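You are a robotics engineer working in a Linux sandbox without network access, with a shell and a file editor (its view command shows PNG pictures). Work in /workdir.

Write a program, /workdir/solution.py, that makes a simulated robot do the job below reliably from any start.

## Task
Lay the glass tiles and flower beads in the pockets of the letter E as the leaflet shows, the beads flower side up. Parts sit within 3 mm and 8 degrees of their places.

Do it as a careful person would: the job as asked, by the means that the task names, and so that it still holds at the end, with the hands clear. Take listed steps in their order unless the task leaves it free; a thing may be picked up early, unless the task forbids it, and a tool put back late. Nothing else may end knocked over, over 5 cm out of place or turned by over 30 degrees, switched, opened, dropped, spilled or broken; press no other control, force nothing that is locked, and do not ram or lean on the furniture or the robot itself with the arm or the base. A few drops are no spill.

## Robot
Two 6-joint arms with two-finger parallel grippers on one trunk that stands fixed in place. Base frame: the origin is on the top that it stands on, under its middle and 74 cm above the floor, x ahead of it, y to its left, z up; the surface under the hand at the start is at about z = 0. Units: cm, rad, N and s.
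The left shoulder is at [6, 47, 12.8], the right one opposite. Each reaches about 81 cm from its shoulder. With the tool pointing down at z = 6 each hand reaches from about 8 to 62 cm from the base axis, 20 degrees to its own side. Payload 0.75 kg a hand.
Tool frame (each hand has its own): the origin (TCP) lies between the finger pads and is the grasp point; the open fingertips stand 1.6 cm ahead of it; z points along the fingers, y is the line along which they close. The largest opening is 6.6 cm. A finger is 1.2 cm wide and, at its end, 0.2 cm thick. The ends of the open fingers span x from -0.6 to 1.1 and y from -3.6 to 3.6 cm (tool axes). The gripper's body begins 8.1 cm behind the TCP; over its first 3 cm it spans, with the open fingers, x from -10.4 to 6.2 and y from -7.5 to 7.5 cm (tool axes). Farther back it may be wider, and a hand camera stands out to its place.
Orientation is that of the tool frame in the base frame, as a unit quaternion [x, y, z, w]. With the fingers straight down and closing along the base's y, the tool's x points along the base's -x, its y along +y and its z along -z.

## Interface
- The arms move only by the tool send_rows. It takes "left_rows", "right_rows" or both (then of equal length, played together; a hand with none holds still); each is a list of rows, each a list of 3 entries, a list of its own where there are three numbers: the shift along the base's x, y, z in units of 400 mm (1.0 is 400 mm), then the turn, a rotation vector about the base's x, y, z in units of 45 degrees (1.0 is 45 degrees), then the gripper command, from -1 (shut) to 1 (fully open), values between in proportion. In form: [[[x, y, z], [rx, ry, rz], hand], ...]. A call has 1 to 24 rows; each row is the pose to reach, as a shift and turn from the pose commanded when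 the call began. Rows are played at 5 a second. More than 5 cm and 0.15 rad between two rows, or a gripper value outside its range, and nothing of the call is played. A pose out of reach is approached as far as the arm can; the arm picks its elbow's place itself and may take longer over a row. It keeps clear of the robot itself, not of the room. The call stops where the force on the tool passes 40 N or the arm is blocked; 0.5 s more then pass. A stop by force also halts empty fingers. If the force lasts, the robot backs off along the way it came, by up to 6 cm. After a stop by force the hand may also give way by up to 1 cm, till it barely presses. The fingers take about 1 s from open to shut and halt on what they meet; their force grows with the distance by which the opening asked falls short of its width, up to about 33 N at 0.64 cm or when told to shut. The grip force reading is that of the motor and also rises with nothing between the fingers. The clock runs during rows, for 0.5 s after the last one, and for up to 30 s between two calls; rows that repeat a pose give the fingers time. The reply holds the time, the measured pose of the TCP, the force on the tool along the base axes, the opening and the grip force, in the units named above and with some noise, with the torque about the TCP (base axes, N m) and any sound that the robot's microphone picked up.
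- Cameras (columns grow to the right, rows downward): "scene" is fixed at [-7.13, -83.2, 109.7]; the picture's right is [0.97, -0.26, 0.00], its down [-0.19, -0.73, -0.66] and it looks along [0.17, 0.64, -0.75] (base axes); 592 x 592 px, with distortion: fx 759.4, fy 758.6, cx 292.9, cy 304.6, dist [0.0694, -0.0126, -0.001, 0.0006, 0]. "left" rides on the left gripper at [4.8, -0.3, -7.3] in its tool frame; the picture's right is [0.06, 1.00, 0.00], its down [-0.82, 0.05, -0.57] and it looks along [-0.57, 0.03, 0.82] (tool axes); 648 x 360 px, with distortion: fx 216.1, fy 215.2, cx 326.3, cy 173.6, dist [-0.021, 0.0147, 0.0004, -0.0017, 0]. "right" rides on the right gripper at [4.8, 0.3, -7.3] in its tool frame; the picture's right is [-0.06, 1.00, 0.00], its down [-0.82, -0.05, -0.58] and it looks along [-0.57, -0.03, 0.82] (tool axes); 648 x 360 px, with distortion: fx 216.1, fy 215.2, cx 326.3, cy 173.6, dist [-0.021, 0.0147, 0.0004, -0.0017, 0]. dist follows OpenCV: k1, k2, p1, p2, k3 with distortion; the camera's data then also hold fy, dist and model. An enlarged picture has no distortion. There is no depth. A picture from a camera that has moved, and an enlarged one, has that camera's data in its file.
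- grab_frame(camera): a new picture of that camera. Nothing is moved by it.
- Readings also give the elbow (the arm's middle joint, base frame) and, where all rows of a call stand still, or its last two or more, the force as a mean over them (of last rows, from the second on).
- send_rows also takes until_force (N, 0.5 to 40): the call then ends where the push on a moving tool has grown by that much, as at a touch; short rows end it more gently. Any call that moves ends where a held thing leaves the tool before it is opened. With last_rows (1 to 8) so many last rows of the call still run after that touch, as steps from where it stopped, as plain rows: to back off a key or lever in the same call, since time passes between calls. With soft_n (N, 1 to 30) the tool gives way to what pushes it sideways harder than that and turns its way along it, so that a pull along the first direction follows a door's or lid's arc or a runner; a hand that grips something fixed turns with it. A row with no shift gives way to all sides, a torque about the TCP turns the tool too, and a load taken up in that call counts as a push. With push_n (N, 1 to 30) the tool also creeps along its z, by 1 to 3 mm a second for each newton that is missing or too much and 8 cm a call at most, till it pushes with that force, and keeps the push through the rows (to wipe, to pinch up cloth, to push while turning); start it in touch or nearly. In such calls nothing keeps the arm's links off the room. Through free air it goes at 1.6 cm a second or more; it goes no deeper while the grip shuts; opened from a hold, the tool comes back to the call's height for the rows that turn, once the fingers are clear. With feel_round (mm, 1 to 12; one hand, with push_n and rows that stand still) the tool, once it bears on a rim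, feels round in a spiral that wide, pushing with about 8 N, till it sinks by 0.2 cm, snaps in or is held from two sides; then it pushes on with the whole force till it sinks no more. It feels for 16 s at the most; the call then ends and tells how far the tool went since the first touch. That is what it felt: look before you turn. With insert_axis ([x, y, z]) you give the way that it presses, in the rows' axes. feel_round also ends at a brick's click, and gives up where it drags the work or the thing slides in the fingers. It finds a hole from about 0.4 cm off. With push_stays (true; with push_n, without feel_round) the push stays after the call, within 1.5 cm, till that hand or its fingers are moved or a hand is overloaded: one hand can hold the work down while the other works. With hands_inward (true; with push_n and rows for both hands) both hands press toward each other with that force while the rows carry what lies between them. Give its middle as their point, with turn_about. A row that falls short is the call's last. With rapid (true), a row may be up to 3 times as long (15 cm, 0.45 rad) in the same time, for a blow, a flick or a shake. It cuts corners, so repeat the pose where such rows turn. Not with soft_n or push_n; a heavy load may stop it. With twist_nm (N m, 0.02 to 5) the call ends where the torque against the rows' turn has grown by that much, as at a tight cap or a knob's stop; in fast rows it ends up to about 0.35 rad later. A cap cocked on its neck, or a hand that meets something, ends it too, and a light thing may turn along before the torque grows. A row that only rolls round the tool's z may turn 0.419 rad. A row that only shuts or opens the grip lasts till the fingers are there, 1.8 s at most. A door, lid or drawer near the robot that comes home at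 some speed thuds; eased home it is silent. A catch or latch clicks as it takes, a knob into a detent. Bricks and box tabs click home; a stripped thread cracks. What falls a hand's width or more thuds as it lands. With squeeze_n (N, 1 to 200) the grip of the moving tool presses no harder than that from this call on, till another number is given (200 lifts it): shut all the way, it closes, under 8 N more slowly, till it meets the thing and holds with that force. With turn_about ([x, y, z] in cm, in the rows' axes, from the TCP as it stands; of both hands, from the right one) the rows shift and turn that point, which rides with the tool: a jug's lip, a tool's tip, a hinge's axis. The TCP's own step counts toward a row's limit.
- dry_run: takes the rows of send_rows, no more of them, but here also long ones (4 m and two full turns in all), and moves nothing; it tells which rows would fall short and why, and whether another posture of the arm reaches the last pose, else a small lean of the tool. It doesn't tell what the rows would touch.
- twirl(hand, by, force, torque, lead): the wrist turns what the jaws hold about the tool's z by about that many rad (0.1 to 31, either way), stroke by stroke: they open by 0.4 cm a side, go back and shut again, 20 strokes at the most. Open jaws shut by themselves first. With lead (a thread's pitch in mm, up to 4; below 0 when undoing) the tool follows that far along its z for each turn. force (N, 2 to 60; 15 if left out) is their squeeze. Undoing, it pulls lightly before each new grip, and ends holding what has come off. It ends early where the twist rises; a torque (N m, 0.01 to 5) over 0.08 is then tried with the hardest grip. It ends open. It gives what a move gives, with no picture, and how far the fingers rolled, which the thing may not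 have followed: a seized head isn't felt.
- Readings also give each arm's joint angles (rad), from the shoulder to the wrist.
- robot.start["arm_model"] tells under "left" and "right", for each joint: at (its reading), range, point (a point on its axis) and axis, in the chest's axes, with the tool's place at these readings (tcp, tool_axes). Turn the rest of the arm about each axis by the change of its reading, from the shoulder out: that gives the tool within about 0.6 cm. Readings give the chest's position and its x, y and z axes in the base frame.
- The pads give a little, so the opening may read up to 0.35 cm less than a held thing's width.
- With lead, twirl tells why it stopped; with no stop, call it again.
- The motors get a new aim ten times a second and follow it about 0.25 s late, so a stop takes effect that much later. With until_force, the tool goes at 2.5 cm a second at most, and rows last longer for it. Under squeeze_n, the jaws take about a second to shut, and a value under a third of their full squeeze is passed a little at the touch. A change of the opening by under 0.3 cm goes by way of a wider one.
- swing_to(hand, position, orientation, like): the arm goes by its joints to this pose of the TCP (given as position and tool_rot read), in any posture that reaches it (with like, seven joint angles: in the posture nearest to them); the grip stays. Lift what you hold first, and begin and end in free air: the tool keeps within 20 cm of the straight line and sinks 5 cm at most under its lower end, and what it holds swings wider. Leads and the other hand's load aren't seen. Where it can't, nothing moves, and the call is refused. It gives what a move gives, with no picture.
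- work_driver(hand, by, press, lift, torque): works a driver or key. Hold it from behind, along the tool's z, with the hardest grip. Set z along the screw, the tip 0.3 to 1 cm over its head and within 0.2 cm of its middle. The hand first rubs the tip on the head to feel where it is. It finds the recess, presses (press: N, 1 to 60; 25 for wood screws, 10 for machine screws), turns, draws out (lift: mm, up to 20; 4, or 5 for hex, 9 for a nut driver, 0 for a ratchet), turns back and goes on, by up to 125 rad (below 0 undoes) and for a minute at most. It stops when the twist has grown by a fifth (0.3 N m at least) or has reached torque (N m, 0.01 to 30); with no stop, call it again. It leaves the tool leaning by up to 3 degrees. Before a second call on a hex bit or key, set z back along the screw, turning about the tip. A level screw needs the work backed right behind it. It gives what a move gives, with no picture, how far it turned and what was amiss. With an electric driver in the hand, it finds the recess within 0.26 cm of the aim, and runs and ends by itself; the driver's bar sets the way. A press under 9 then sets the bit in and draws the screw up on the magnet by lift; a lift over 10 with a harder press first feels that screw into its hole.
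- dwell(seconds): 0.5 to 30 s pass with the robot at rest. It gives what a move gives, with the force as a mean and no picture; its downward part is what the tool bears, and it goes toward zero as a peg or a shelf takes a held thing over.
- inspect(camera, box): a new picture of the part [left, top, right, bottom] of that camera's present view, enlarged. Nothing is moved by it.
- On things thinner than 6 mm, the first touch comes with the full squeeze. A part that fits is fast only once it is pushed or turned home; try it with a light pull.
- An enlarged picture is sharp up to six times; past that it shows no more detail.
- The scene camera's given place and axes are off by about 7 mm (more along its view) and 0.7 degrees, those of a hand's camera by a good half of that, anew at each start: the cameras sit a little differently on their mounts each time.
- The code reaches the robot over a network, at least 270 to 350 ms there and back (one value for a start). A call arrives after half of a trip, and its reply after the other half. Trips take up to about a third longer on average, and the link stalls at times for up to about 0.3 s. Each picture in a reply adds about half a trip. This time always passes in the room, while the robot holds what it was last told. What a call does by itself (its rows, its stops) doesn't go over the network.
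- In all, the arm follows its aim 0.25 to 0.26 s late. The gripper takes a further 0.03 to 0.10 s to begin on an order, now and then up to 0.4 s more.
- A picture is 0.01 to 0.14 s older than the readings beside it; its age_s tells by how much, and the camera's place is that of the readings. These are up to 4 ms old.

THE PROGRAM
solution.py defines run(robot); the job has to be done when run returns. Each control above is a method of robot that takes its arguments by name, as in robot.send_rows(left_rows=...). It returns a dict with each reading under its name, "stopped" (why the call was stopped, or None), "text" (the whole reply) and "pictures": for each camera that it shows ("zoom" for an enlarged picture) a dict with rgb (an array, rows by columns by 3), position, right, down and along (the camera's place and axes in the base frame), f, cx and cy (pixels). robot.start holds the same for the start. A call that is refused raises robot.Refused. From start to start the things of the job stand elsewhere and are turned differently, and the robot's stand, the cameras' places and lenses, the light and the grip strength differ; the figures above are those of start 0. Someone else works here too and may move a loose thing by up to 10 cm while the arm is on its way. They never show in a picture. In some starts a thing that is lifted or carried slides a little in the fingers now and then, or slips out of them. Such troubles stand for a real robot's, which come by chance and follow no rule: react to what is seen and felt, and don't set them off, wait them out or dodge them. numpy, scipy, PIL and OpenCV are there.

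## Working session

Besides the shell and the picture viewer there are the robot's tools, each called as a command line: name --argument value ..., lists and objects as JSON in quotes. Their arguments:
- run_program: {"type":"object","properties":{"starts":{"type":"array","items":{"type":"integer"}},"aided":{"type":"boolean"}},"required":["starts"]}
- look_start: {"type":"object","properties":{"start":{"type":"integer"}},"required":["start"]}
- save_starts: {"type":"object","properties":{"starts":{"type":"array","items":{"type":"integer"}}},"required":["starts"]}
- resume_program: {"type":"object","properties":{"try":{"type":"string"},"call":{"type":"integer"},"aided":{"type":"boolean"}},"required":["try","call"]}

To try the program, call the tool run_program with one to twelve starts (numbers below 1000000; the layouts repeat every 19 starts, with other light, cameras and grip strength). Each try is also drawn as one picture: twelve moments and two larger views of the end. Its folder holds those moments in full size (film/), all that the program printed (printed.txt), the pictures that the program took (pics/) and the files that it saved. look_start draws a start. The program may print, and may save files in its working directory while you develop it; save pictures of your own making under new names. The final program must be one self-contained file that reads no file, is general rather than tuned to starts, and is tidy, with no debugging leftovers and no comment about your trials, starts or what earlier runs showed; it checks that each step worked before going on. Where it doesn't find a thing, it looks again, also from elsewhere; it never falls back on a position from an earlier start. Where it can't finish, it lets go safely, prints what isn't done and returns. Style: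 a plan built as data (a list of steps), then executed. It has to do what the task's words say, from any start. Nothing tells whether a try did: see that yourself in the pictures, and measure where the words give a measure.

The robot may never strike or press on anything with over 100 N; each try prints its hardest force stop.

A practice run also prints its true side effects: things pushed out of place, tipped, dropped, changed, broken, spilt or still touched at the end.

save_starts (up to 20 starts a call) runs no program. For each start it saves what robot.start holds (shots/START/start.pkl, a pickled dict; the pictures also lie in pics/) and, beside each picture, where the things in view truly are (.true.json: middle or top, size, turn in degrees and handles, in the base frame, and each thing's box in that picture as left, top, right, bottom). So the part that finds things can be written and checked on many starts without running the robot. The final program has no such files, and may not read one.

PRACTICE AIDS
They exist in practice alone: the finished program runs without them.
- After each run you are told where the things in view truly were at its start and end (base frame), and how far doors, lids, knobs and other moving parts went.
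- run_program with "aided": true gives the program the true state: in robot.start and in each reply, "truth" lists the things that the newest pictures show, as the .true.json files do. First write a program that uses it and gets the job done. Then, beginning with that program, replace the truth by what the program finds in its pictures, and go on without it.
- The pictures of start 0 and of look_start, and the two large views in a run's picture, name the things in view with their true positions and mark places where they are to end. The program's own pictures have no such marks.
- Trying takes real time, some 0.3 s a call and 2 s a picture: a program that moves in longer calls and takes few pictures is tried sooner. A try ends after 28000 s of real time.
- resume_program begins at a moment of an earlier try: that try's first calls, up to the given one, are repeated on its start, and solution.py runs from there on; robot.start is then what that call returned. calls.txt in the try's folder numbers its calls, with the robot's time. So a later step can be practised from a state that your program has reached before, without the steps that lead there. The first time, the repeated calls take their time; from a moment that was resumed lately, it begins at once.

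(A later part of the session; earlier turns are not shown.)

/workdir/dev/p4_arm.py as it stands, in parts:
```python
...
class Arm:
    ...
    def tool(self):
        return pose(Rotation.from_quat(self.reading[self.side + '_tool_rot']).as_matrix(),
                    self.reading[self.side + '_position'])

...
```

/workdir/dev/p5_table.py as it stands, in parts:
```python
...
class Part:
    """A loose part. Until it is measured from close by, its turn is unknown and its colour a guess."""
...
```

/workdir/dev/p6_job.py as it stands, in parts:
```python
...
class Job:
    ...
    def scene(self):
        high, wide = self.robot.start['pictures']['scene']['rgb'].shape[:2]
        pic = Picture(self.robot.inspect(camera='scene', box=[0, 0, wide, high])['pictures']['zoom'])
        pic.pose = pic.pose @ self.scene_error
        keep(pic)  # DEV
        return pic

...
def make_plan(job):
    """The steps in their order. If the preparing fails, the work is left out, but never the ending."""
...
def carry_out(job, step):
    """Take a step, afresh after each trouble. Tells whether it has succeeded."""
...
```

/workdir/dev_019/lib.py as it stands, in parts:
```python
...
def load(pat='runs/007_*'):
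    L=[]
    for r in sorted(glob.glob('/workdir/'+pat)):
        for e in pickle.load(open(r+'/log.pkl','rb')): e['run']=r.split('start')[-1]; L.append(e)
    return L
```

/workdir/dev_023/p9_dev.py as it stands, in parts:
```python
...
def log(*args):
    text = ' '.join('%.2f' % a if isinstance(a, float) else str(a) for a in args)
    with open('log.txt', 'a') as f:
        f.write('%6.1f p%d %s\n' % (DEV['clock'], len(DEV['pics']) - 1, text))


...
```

```bash
cd /workdir && cat dev/p9_dev.py dev/p4_arm.py build.py; ls dev; grep -n "454\.\|45[5-9]\.\|46[0-2]\." runs/024_start1011/calls.txt
```

```text
import pickle, time, traceback
DEV = dict(clock=0.0, pics=[], job=None, t0=time.process_time())
np.set_printoptions(precision=2, suppress=True, linewidth=200)


def log(*args):
    text = ' '.join('%.2f' % a if isinstance(a, float) else str(a) for a in args)
    with open('log.txt', 'a') as f:
        f.write('%6.1f p%d %s\n' % (DEV['clock'], len(DEV['pics']) - 1, text))


def keep(pic, arm=None, reply={}):
    t = DEV['job'].table
    e = dict(f=pic.f, centre=pic.centre, pose=pic.pose.copy(), letter=t.letter, leaflet=t.leaflet, filled=list(t.filled),
             loose=[(p.colour, p.pose, p.measured) for p in t.loose], clock=DEV['clock'])
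    if arm:
        e.update(side=arm.side, tool=arm.tool(), tip=pic.pose @ arm.tip_in_camera, tic=arm.tip_in_camera, width=arm.width, errors=arm.errors,
                 seen=DEV['job'].load.seen if DEV['job'].load else None, truth=reply.get('truth'))
    DEV['pics'].append(e)
    if len(DEV['pics']) % 10 == 0:
        dump()


def dump():
    pickle.dump(DEV['pics'], open('log.pkl', 'wb'))


def deg(T):
    return untwist(T) * [10, 10, 10, 57.3, 57.3, 57.3]


real_run = run


def run(robot):
    try:
        real_run(robot)
    except Exception:
        log(traceback.format_exc())
        print(traceback.format_exc()[-900:])
    log('cpu', time.process_time() - DEV['t0'])
    dump()


# ------------------------------------------------------------------ the arms

UPPER_ARM, FOREARM, HAND, ELBOW_BEND = 30.59, 30.0, 19.97, 0.196
JOINT_LOW = np.array([-2.9, -1.7, ELBOW_BEND + 0.3, -2.9, 0.3, -2.9])
JOINT_HIGH = np.array([2.9, 1.19, 3.05, 2.9, 2.15, 2.9])
VIEW_ERRORS = np.array([0.08, 0.08, 0.05, 0.003, 0.003, 0.008])
USUAL_ERRORS = np.array([0.014, 0.008, 0.008, 0.025, 0.025, 0.07, 0.1, 0.1, 0.1, 0.006, 0.006, 0.006])
WIDEST, SHUT = 6.6, 0.0
WHOLE_BOX, WIDE_BOX = [0, 0, 648, 360], [114, 0, 534, 233]
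CLOSE_BOX, AHEAD_BOX = [204, 60, 444, 193], [204, 12, 444, 145]


class Trouble(Exception):
    """Something did not go as planned, and the step has to be taken afresh."""


def between(a, b, longest):
    """Evenly spaced poses after a, up to b."""
    move, turn = b[:3, 3] - a[:3, 3], rotvec(b[:3, :3] @ a[:3, :3].T)
    count = int(max(norm(move) / longest, norm(turn) / 0.148)) + 1
    return [pose(Rotation.from_rotvec(turn * s).as_matrix() @ a[:3, :3], a[:3, 3] + move * s)
            for s in np.arange(1, count + 1) / count]


class Arm:
    """One arm. Poses are those of the tip frame, corrected by the arm's calibration."""

    def __init__(self, robot, side):
        self.robot, self.side, self.sign = robot, side, 1 if side == 'right' else -1
        self.reading = robot.start
        model, chest = robot.start['arm_model'][side], np.array(robot.start['chest position'])
        self.shoulder = chest + model['point'][1]
        tool = pose(Rotation.from_matrix(np.transpose(model['tool_axes'])).as_matrix(), chest + model['tcp'])
        self.tip_in_camera = self.tip_as_given = inv(Picture(robot.start['pictures'][side]).pose) @ tool @ TIP
        self.errors, self.views, self.letter = np.zeros(12), [], None
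        self.slack = np.zeros(6)
        self.aimed_axes = tool[:3, :3]
        self.opening = self.width = WIDEST

    # kinematics

    def forward(self, q):
        waist, upper, fore = rot_z(self.sign * q[0]), q[1] + ELBOW_BEND, q[1] + q[2]
        R = waist @ rot_y(fore) @ rot_z(self.sign * q[3]) @ rot_y(q[4]) @ rot_z(self.sign * q[5])
        wrist = UPPER_ARM * rot_y(upper)[:, 2] + FOREARM * rot_y(fore)[:, 2]
        return pose(R, self.shoulder + waist @ wrist + HAND * R[:, 2])

    def joints(self, tool):
        x, y, z = wrist = tool[:3, 3] - HAND * tool[:3, 2] - self.shoulder
        waist = np.arctan2(y, x)
        elbow = np.arccos(np.clip((wrist @ wrist - UPPER_ARM ** 2 - FOREARM ** 2) / (2 * UPPER_ARM * FOREARM), -1, 1))
        upper = np.arctan2(np.hypot(x, y), z) - np.arctan2(FOREARM * np.sin(elbow), UPPER_ARM + FOREARM * np.cos(elbow))
        M = (rot_z(waist) @ rot_y(upper + elbow)).T @ tool[:3, :3]
        return np.array([self.sign * waist, upper - ELBOW_BEND, elbow + ELBOW_BEND, self.sign * np.arctan2(M[1, 2], M[0, 2]),
                         np.arccos(np.clip(M[2, 2], -1, 1)), self.sign * np.arctan2(M[2, 1], -M[2, 0])])

    def tip_from(self, tool, errors=None):
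        """Where the fingertips truly are when the tool is read at this pose."""
        errors = self.errors if errors is None else errors
        q = self.joints(tool)
        return self.forward(q + errors[:6]) @ inv(self.forward(q)) @ tool @ TIP @ twist(errors[6:])

    def tool_for(self, tip):
        tool = tip @ inv(TIP)
        for _ in range(3):
            tool = tip @ inv(self.tip_from(tool)) @ tool
        return tool

    def strain(self, tip):
        """How awkward a pose is: it grows as the arm stretches and the wrist rolls. Out of reach it is infinite."""
        q = self.joints(tip @ inv(TIP)) - self.errors[:6]
        if np.any((q < JOINT_LOW) | (q > JOINT_HIGH)):
            return np.inf
        return 4 * max(0, JOINT_LOW[2] + 0.35 - q[2]) + 0.15 * q[5] ** 2 + 0.3 * q[3] ** 2

    def polar(self, tip):
        """A pose as distance and bearing from the shoulder, height, turn from that bearing, and lean."""
        x, y = (tip[:3, 3] - self.shoulder)[:2]
        axis = rot_z(-yaw_of(tip)) @ tip[:3, 2]
        bearing = np.arctan2(y, x)
        return np.array([np.hypot(x, y), bearing, tip[2, 3], wrap(yaw_of(tip) - bearing), np.arctan2(axis[0], -axis[2])])

    def from_polar(self, out, bearing, z, turn, lean):
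        return pointing([*self.shoulder[:2] + out * rot_z(bearing)[:2, 0], z], bearing + turn, lean)

    # readings

    def tool(self):
        return pose(Rotation.from_quat(self.reading[self.side + '_tool_rot']).as_matrix(),
                    self.reading[self.side + '_position'])

    def tip(self):
        return self.tip_from(self.tool())

    def holding(self):
        return self.opening == SHUT and self.width > 0.8

    def look(self, box):
        """An enlarged picture from the hand's camera, placed by the arm's reading and calibration."""
        pic = Picture(self.robot.inspect(camera=self.side, box=box)['pictures']['zoom'])
        pic.pose = self.tip() @ inv(self.tip_in_camera)
        pic.fingers = [carry(self.tip_in_camera, body) for body in finger_bodies(self.width)]
        keep(pic, self)  # DEV
        return pic

    # motion

    def dead_band(self, tool):
        """How far each joint trails its aim because of friction."""
        out = norm((tool[:3, 3] - self.shoulder)[:2])
        return np.array([2.2, 0.3 * out, 7.0, 2.5, 3.0, 2.0]) / 1000

    def aim(self):
        return pose(self.aimed_axes, self.forward(self.joints(self.tool()) + self.slack)[:3, 3])

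    def rows(self, base, aims):
        grip, rows, last = 2 * self.opening / WIDEST - 1, [], np.zeros(3)
        for T in aims:
            turn = rotvec(T[:3, :3] @ base[:3, :3].T)
            last = turn if norm(turn - last) < np.pi else turn * (1 - 2 * np.pi / norm(turn))
            rows.append([((T[:3, 3] - base[:3, 3]) / 40).tolist(), (last / (np.pi / 4)).tolist(), grip])
        return {self.side + '_rows': rows}

    def can_follow(self, tips):
        """Whether the robot can pass these poses without meeting itself."""
        picks = np.unique(np.linspace(0, len(tips) - 1, 24).round().astype(int))
        try:
            reply = self.robot.dry_run(**self.rows(self.aim(), [self.tool_for(tips[k]) for k in picks]))
        except self.robot.Refused:
            return False
        if 'every row is in reach' not in reply['text']: log('dry', reply['text'][:300])  # DEV
        return 'every row is in reach' in reply['text']

    def send(self, aims, touching=False):
        """Play tool poses, and keep track of where in its dead band each joint stands."""
        before, last, slack = self.joints(self.tool()), self.aim(), self.slack
        first, loaded = self.joints(last), self.holding() and self.width < 2.6
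        self.reading = self.robot.send_rows(**self.rows(last, aims))
        self.width = self.reading[self.side + '_grip_width']
        DEV['clock'] = self.reading['clock']  # DEV
        band = self.dead_band(self.tool()) + 0.03 * touching
        if np.abs(self.joints(aims[-1]) - first).max() < 0.15:
            slack = np.clip(slack + self.joints(aims[-1]) - first - (self.joints(self.tool()) - before), -band, band)
        else:
            for a, b in zip([last] + aims, aims):
                slack = np.clip(slack + self.joints(b) - self.joints(a), -band, band)
        self.slack, self.aimed_axes = slack, aims[-1][:3, :3]
        short = np.abs(untwist(inv(aims[-1]) @ self.tool()) / [3, 3, 3, 0.09, 0.09, 0.09]).max() > 1
        stopped = self.reading['stopped']
        if short or stopped:
            log('SHORT', untwist(inv(aims[-1]) @ self.tool()), stopped, self.reading['text'][:300])  # DEV
            if not stopped:
                self.reading = self.robot.send_rows(**self.rows(aims[-1], aims[-2::-1] + [last]))
            self.aimed_axes, self.slack = self.tool()[:3, :3], np.zeros(6)
            raise Trouble(stopped or 'the hand did not get where it was sent')
        if loaded and not self.holding():
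            raise Trouble('the part has slipped out')

    def step(self, tip, turn=False, touching=False):
        """A short straight move; without turn the hand keeps the axes that it was last told."""
        start, goal = self.aim(), self.tool_for(tip)
        now = self.joints(self.tool())
        axes = goal[:3, :3] @ self.tool()[:3, :3].T @ start[:3, :3] if turn else start[:3, :3]
        band, aim, wanted = self.dead_band(goal), pose(axes, goal[:3, 3]), (goal @ TIP)[:3, 3]
        bias = now + self.slack - self.joints(start)
        miss = (self.forward(now) @ TIP)[:3, 3] - (self.tool() @ TIP)[:3, 3]
        trials = []
        for _ in range(40):
            asked = self.joints(aim) + bias
            short = wanted + miss - (self.forward(np.clip(now, asked - band, asked + band)) @ TIP)[:3, 3]
            trials.append((norm(short), aim))
            aim = pose(axes, np.clip(aim[:3, 3] + 0.8 * short, goal[:3, 3] - 2, goal[:3, 3] + 2))
        aim = min(trials, key=lambda trial: trial[0])[1]
        aims = between(start, aim, 1.5)[:23]
        self.send(aims + aims[-1:], touching)
        log('   step', (tip[:3, 3] - self.tip()[:3, 3]) * 10, 'turn' * bool(turn), 'touch' * bool(touching))  # DEV

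    def settle(self, tip, across, up, tries):
        """Step until the fingertips are this near to their place."""
        for _ in range(tries):
            miss = tip[:3, 3] - self.tip()[:3, 3]
            if norm(miss[:2]) < across and abs(miss[2]) < up:
                break
            self.step(tip)

    def follow(self, tips):
        """Move along a chain of tip poses."""
        aims = [self.tool_for(tip) for tip in tips + tips[-1:]]
        while aims:
            rows = [self.aim()]
            while aims and len(rows) < 22 and norm(rotvec(rows[-1][:3, :3] @ rows[0][:3, :3].T)) < 2.4:
                rows += between(rows[-1], aims.pop(0), 4.9)
            self.send(rows[1:25])

    def sweep(self, goal):
        """Swing straight to a polar pose, high above the table."""
        start = self.polar(self.tip())
        self.follow([self.from_polar(*start + share * (goal - start)) for share in np.linspace(0.1, 1, 10)])

    def grip(self, opening):
        """Open or shut the fingers. The arm is aimed at where it stands, so that it neither creeps nor presses."""
        self.opening = opening
        self.send([pose(self.aimed_axes, self.tool()[:3, 3])] * 2, touching=True)

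    def still_holding(self):
        """Read the fingers afresh."""
        self.width = self.robot.dwell(seconds=0.5)[self.side + '_grip_width']
        return self.holding()


def fit_errors(arms, letter):
    """Fit the arms' errors to their views of the letter. Gives the letter's pose, or None if the views disagree."""
    def misses(x):
        back, errors = inv(flat(x[0], x[1], LETTER_TOP, x[2])), x[3:].reshape(len(arms), -1)
        offs = [untwist(back @ arm.tip_from(tool, own) @ inv(arm.tip_in_camera) @ seen)
                for arm, own in zip(arms, errors) for tool, seen in arm.views]
        return np.r_[(offs / VIEW_ERRORS).ravel(), (errors / USUAL_ERRORS).ravel()]
    first = np.r_[letter[:2, 3], yaw_of(letter), np.ravel([arm.errors for arm in arms])]
    best = least_squares(misses, first, x_scale=np.r_[1, 1, 0.1, np.tile(USUAL_ERRORS, len(arms))])
    log('calibrate', len(arms), best.x[:3], best.x[3:].reshape(len(arms), -1)[:, :6].ravel() * 1000, np.abs(best.fun).max())  # DEV
    if np.abs(best.fun).max() > 6:
        return None
    for arm, own in zip(arms, best.x[3:].reshape(len(arms), -1)):
        arm.errors = own
    return flat(best.x[0], best.x[1], LETTER_TOP, best.x[2])
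import sys,re
final='final' in sys.argv
parts='p0_head p1_geom p2_vision p3_models p3b_parts p4_arm p5_table p6_job'.split()
text='\n\n\n'.join(open(f'/workdir/dev/{p}.py').read().strip('\n') for p in parts)+'\n'
if final:
    text=''.join(l for l in text.splitlines(True) if not l.rstrip().endswith('# DEV'))
else:
    text+=open('/workdir/dev/p9_dev.py').read()
    for a in sys.argv[1:]:
        if a.endswith('.py'): text+='\n'+open(a).read()
compile(text,'solution.py','exec')
open('/workdir/solution.py','w').write(text)
print(len(text.splitlines()),'lines')
b1.py
b2.py
c1.py
e2.py
e3.py
e4.py
ed.py
endview.py
inject.py
k1.py
k2.py
k3.py
k4.py
l0.py
l1.py
lf.py
lib.py
lint.py
o1.pkl
p0_head.py
p1_geom.py
p2_vision.py
p3_models.py
p3b_parts.py
p4_arm.py
p5_table.py
p6_job.py
p9_dev.py
probe_fr.py
probe_mount.py
probe_sh.py
probe_sh2.py
q1.py
q2.py
q3.py
s1.py
s2.py
s3.py
s4.py
show.py
t1.py
t10.py
t11.py
t12.py
t2.py
t3.py
t4.py
t5.py
t6.py
t7.py
t8.py
t9.py
t_back.py
t_band.py
t_cal.py
t_cov.py
t_drag.py
t_exam.py
t_hue.py
t_l223.py
t_leaf.py
t_leaf2.py
t_lost.py
t_lost2.py
t_lscene.py
t_lz.py
t_lz2.py
t_meas.py
t_meas2.py
t_meas3.py
t_mount.py
t_off.py
t_reach.py
t_scorr.py
t_scorr2.py
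t_seat.py
t_seat2.py
t_seat3.py
t_seat4.py
t_seat5.py
t_serr.py
t_spots.py
t_tray.py
t_tray2.py
v1.py
v2.py
v3.py
353:353 454.4 s send_rows
354:354 454.8 s inspect
355:355 456.5 s send_rows
356:356 456.8 s dry_run
357:357 458.5 s send_rows
358:358 458.8 s inspect
359:359 459.9 s dry_run
360:360 461.9 s send_rows
361:361 462.2 s inspect
```

save_starts --starts '[1011]'

```text
shots/1011: start.pkl, pics/000_scene.true.json, pics/000_right.true.json, pics/000_left.true.json
```

```bash
cd /workdir && cat > dev/mkresume.py <<'EOF'
# usage: mkresume.py RUNDIR START PICINDEX FIRSTSTEP : a harness that restores the job's state from a run's log
import sys,pickle,base64,zlib,numpy as np
d,s,k,first=sys.argv[1],sys.argv[2],int(sys.argv[3]),sys.argv[4]
P=pickle.load(open(f'/workdir/runs/{d}/log.pkl','rb'))[:k+1]
st=pickle.load(open(f'/workdir/shots/{s}/start.pkl','rb'))
for p in st['pictures'].values(): p['rgb']=np.zeros_like(p['rgb'])
st.pop('truth',None)
state=dict(start=st,last=P[-1],arms={side:[e for e in P if e.get('side')==side][-1] for side in ('left','right')})
blob=base64.b64encode(zlib.compress(pickle.dumps(state))).decode()
open('/workdir/dev/resume.py','w').write(f'''
import base64, zlib
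STATE = pickle.loads(zlib.decompress(base64.b64decode({blob!r})))
class Wrap:
    def __init__(self, robot): self.r, self.start = robot, STATE['start']
    def __getattr__(self, name): return getattr(self.r, name)
def real_run(robot):
    job = Job(Wrap(robot)); now = robot.dwell(seconds=0.5); t = job.table; e = STATE['last']
    for arm in job.arms:
        a = STATE['arms'][arm.side]; arm.reading, arm.errors, arm.tip_in_camera = now, a['errors'], a['tic']
        arm.aimed_axes = arm.tool()[:3, :3]; arm.opening = arm.width = min(now[arm.side + '_grip_width'], 6.6)
    t.letter, t.leaflet, t.filled = e['letter'], e['leaflet'], list(e['filled'])
    t.loose = [Part(c, p) for c, p, m in e['loose']]
    job.scenes = [job.scene()]
    plan = make_plan(job); i = [s.name for s in plan].index({first!r})
    for step in plan[i:i + 1] + plan[-3:]:
        log('=====', step.name); carry_out(job, step)
''')
EOF
python3 dev/mkresume.py 024_start1011 1011 124 "lay the blue bead of row 4, column 4" && python3 build.py dev/resume.py; python3 -c "
import pickle;P=pickle.load(open('runs/024_start1011/log.pkl','rb'));print([(c,p[:3,3].round(1)) for c,p,m in P[124]['loose']],P[124]['clock'])"
```

```text
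1883 lines
[('white', array([ 10.5, -30. ,   0. ])), ('red', array([ 23.5, -14.2,   0. ])), ('red', array([23.5, 14.7,  0. ])), ('purple', array([25.7, 19.6,  0. ])), ('purple', array([ 27.6, -25.1,   0. ])), ('white', array([33.1, 16.3,  0. ])), ('white', array([33.6, 36.2,  0. ])), ('white', array([4.5, 7.2, 0. ])), ('white', array([ 18.4, -17.3,   0. ])), ('blue', array([  7.6, -36.8,   0. ]))] 461.9
```

resume_program --try "024_start1011" --call 361

```text
start 1011: the program ran to its end; ended at 534 s after 78 calls; force stops 0; side effects: none; picture: runs/028_start1011/film.png
truly, at the start (base frame, cm): pocketed ee letter middle [30.7, -1.6, 1.3], turned -93.0 degrees; glass tile middle [15.7, 8.4, 0.6], turned 178.0 degrees; glass tile middle [23.8, 37.2, 0.6], turned 87.0 degrees; glass tile middle [39.7, 16.0, 0.6], turned 177.0 degrees; flower bead middle [23.8, 15.0, 1.0], turned 142.0 degrees; glass tile middle [33.1, 36.2, 0.6], turned -65.0 degrees; glass tile middle [19.3, 26.9, 1.0], turned 122.0 degrees; flower bead middle [38.3, 23.9, 0.6], turned 169.0 degrees; glass tile middle [32.5, 16.7, 1.0], turned -47.0 degrees; glass tile middle [30.5, -15.7, 1.0], turned -20.0 degrees; flower bead middle [15.3, -36.9, 0.6], turned -178.0 degrees; glass tile middle [32.7, -37.1, 0.6], turned 66.0 degrees; glass tile middle [11.1, -30.2, 0.6], turned 146.0 degrees; glass tile middle [15.2, 0.4, 0.6], turned -57.0 degrees; glass tile middle [42.1, -30.6, 0.6], turned -96.0 degrees; glass tile middle [4.9, -13.3, 0.6], turned 143.0 degrees
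truly, at the end (base frame, cm): pocketed ee letter middle [31.0, -1.5, 1.3], turned -93.0 degrees; glass tile middle [40.2, 2.6, 2.7], turned 177.0 degrees; glass tile middle [22.1, 0.4, 2.7], turned -3.0 degrees; glass tile middle [21.9, -2.5, 2.7], turned 87.0 degrees; flower bead middle [23.8, 15.0, 1.0], turned 142.0 degrees; glass tile middle [33.1, 36.2, 0.6], turned -65.0 degrees; glass tile middle [40.1, -0.5, 2.7], turned 87.0 degrees; flower bead middle [31.2, 2.9, 2.7], turned -138.0 degrees; glass tile middle [32.5, 16.7, 1.0], turned -48.0 degrees; glass tile middle [31.0, -3.0, 2.7], turned -2.0 degrees; flower bead middle [30.8, -6.1, 2.7], turned 177.0 degrees; glass tile middle [28.3, 3.2, 2.7], turned 177.0 degrees; glass tile middle [11.1, -30.2, 0.6], turned 146.0 degrees; glass tile middle [22.3, 3.5, 2.7], turned -93.0 degrees; glass tile middle [34.2, 2.8, 2.7], turned -3.0 degrees; glass tile middle [40.0, -3.4, 2.7], turned 177.0 degrees
```

```bash
cd /workdir && grep -v "dry\|step" runs/028_start1011/log.txt | cut -c1-190 | head -70
```

```text
   0.0 p0 ===== lay the blue bead of row 4, column 4
   0.0 p0 choose (3, 3) blue [[9.0]]
 466.2 p0    went right [15.37  1.4   8.    0.02 -0.52] 1 [ 0.14 -0.98 -0.83]
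 466.2 p1   part blue blue [0.39 0.33 0.69 0.61] [-1.52 -1.56  1.04 -0.67  0.09  0.  ] at [  7.51 -36.95   0.1 ] 0.93
 466.2 p1   outlined 0.76 1.00
 466.2 p1    no route right [10.17  1.42  3.12  0.23  0.  ]
 466.2 p1    no route right [10.17  1.42  3.12 -0.56  0.  ]
 466.2 p1    no route right [10.17  1.42  3.12  1.01  0.  ]
 466.2 p1    no route right [10.17  1.42  3.12 -1.34  0.  ]
 466.2 p1    no route right [10.17  1.42  3.12  1.8   0.  ]
 466.2 p1    no route right [10.17  1.42  3.12 -2.13  0.  ]
 466.2 p1    no route right [10.17  1.42  3.18  0.23  0.21]
 466.2 p1    no route right [10.17  1.42  3.18  0.23 -0.21]
 477.9 p1    went right [12.39  1.42  3.28  0.   -0.66] 3 [ 0.13 -1.63 -2.02]
 477.9 p1 pick right blue [  7.51 -36.95   0.1 ] [10.52  1.42  0.88  0.   -0.66] 0.96 4.50 NOTE offset NOTE askew
 477.9 p2   part blue blue [0.91 0.82] [-0.4   0.09 -1.81  0.    0.7  -0.  ] at [  7.51 -36.99  -0.08] 0.95
 477.9 p2   outlined 0.91 1.00
 481.2 p3   part blue blue [0.9  0.81] [-0.34 -0.24  0.32  0.04 -0.19  0.  ] at [  7.53 -37.02  -0.04] 0.97
 481.2 p3   outlined 0.90 1.00
 481.2 p3   grip miss [ 0.16 -0.08 -0.4 ]
 483.1 p3   shut 1.91 [  1.77   0.    -7.9   -4.23 -37.85  12.3 ]
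 484.8 p4   held 1.91 0.98 0.80 [ 0.37 -0.13  0.41  0.13  0.13 -0.27]
 484.8 p4 NOTE poor hold
 484.8 p4   grip height [  1.83  -0.05  -7.34  -4.04 -37.72  12.07]
 484.8 p4 set down [ 10. -24.   0.] [23.6   1.4   0.81 -0.09 -0.58] -0.08
 489.6 p4    went right [21.1   1.41  8.45 -0.1  -0.58] 5 [-0.27  1.69  0.29]
 489.6 p5   still 1.91 0.81 0.76 [-0.09 -0.02 -0.    0.02 -0.04  0.11]
 492.2 p5    went right [23.6   1.4   2.31 -0.09 -0.58] 3 [-0.66 -2.87 -2.26]
 495.9 p5   put [ 10.06 -23.94  -0.05]
 498.5 p5 choose (3, 3) blue [[0.0]]
 501.6 p5    went right [24.37  1.39  8.    0.01  0.  ] 7 [-1.12 -2.22 -1.77]
 501.6 p6   part blue blue [0.37 0.29 0.59 0.55] [-1.41 -1.68  0.43 -0.03 -0.1  -0.  ] at [ 10.06 -24.02   0.04] 0.95
 501.6 p6   outlined 0.59 1.00
 504.7 p6    went right [23.34  1.4   3.06  0.13  0.  ] 3 [-0.86 -1.94 -4.11]
 504.7 p6 pick right blue [ 10.06 -24.02   0.04] [23.34  1.4   0.66  0.13  0.  ] 0.00 3.70  
 504.7 p7   part blue blue [0.8  0.65] [ 0.48 -0.27 -1.57  0.24  0.23  0.  ] at [ 10.08 -23.98  -0.11] 0.97
 504.7 p7   outlined 0.80 1.00
 508.0 p8   part blue blue [0.79 0.72] [-0.12 -0.1   0.76 -0.18  0.39 -0.  ] at [ 10.09 -23.99  -0.04] 0.97
 508.0 p8   outlined 0.79 1.00
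 508.0 p8   grip miss [-0.64 -0.73 -0.43]
 509.8 p8   shut 1.98 [ 0.75 -0.   -5.77  0.    0.51 -0.  ]
 511.3 p9   held 1.98 0.82 0.73 [ 0.92 -0.05  0.34 -0.35 -0.43 -0.01]
 511.3 p9   grip height [ 1.67 -0.05 -5.44 -0.35  0.08 -0.01]
 515.8 p9    went right [47.58  1.02  4.79  0.49  0.  ] 11 [-0.03  0.87  0.23]
 515.8 p9 drop (3, 3) [47.58  1.02  2.59  0.49  0.  ] 0.04 3.70
 515.8 p10   still 1.98 0.85 0.75 [-0.11  0.    0.    0.01 -0.01 -0.06]
 515.8 p10   letter 130 0.99 [ 0.04  0.12  0.35  0.03  0.07 -0.18]
 515.8 p10   MISS [-0.8  -0.12 21.48 -0.03  0.06  0.09] [-1.5, -1.7, 2.1]
 517.7 p11   still 1.98 0.91 0.79 [-0.16 -0.    0.    0.01 -0.02 -0.04]
 517.7 p11   letter 105 0.98 [ 0.5  -0.22 -0.01  0.07 -0.04  0.09]
 517.7 p11   MISS [ 3.35  0.27 16.51  0.07  0.2   0.32] [-3.5, -7.9, 0.1]
 519.4 p12   still 1.98 0.92 0.80 [-0.17 -0.01  0.    0.   -0.02 -0.01]
 519.4 p12   letter 91 0.96 [0.01 0.12 0.24 0.08 0.13 0.02]
 519.4 p12   MISS [ 2.37  0.86  8.3  -0.07 -0.12  0.28] [0.2, 1.8, 2.1]
 521.2 p13   still 1.98 0.94 0.81 [-0.15 -0.01  0.01 -0.   -0.07 -0.02]
 521.2 p13   letter 85 0.88 [0.04 0.11 0.26 0.07 0.1  0.06]
 521.2 p13   MISS [ 1.33  0.53  7.99 -0.01  0.1   0.22] [0.2, 1.7, 0.0]
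 523.0 p14   still 1.98 0.91 0.81 [-0.14 -0.01  0.01 -0.   -0.05 -0.01]
 523.0 p14   letter 88 0.93 [ 0.37 -0.22  0.03  0.11 -0.06 -0.09]
 523.0 p14   MISS [0.07 0.23 7.94 0.11 0.18 0.31] [1.3, 3.8, -0.8]
 525.0 p15   still 1.98 0.92 0.80 [-0.13 -0.01  0.    0.   -0.03 -0.03]
 525.0 p15   letter 69 0.91 [0.14 0.05 0.25 0.14 0.11 0.05]
 525.0 p15   MISS [-0.25 -0.35  0.34 -0.18 -0.31  0.23] [0.0, 1.4, 2.8]
 528.4 p16   letter 176 0.99 [-0.18  0.06 -0.03  0.05  0.08 -0.09]
 528.4 p16 SEATED? blue 0.65 0.09 blue 0.79 [ 0.73  0.44  0.   -0.    0.02  0.  ] 0.95
 528.4 p16 ===== empty the hands
 528.4 p16 ===== draw the left hand back
 528.4 p16 ===== draw the right hand back
 533.5 p16    went right [25.  0. 24.  0.  0.] 15 [-4.18 -3.13 -7.26]
 533.5 p16 cpu 6.47
```

```bash
cd /workdir && python3 build.py && cp -r dev dev_026
```

```text
1865 lines
```

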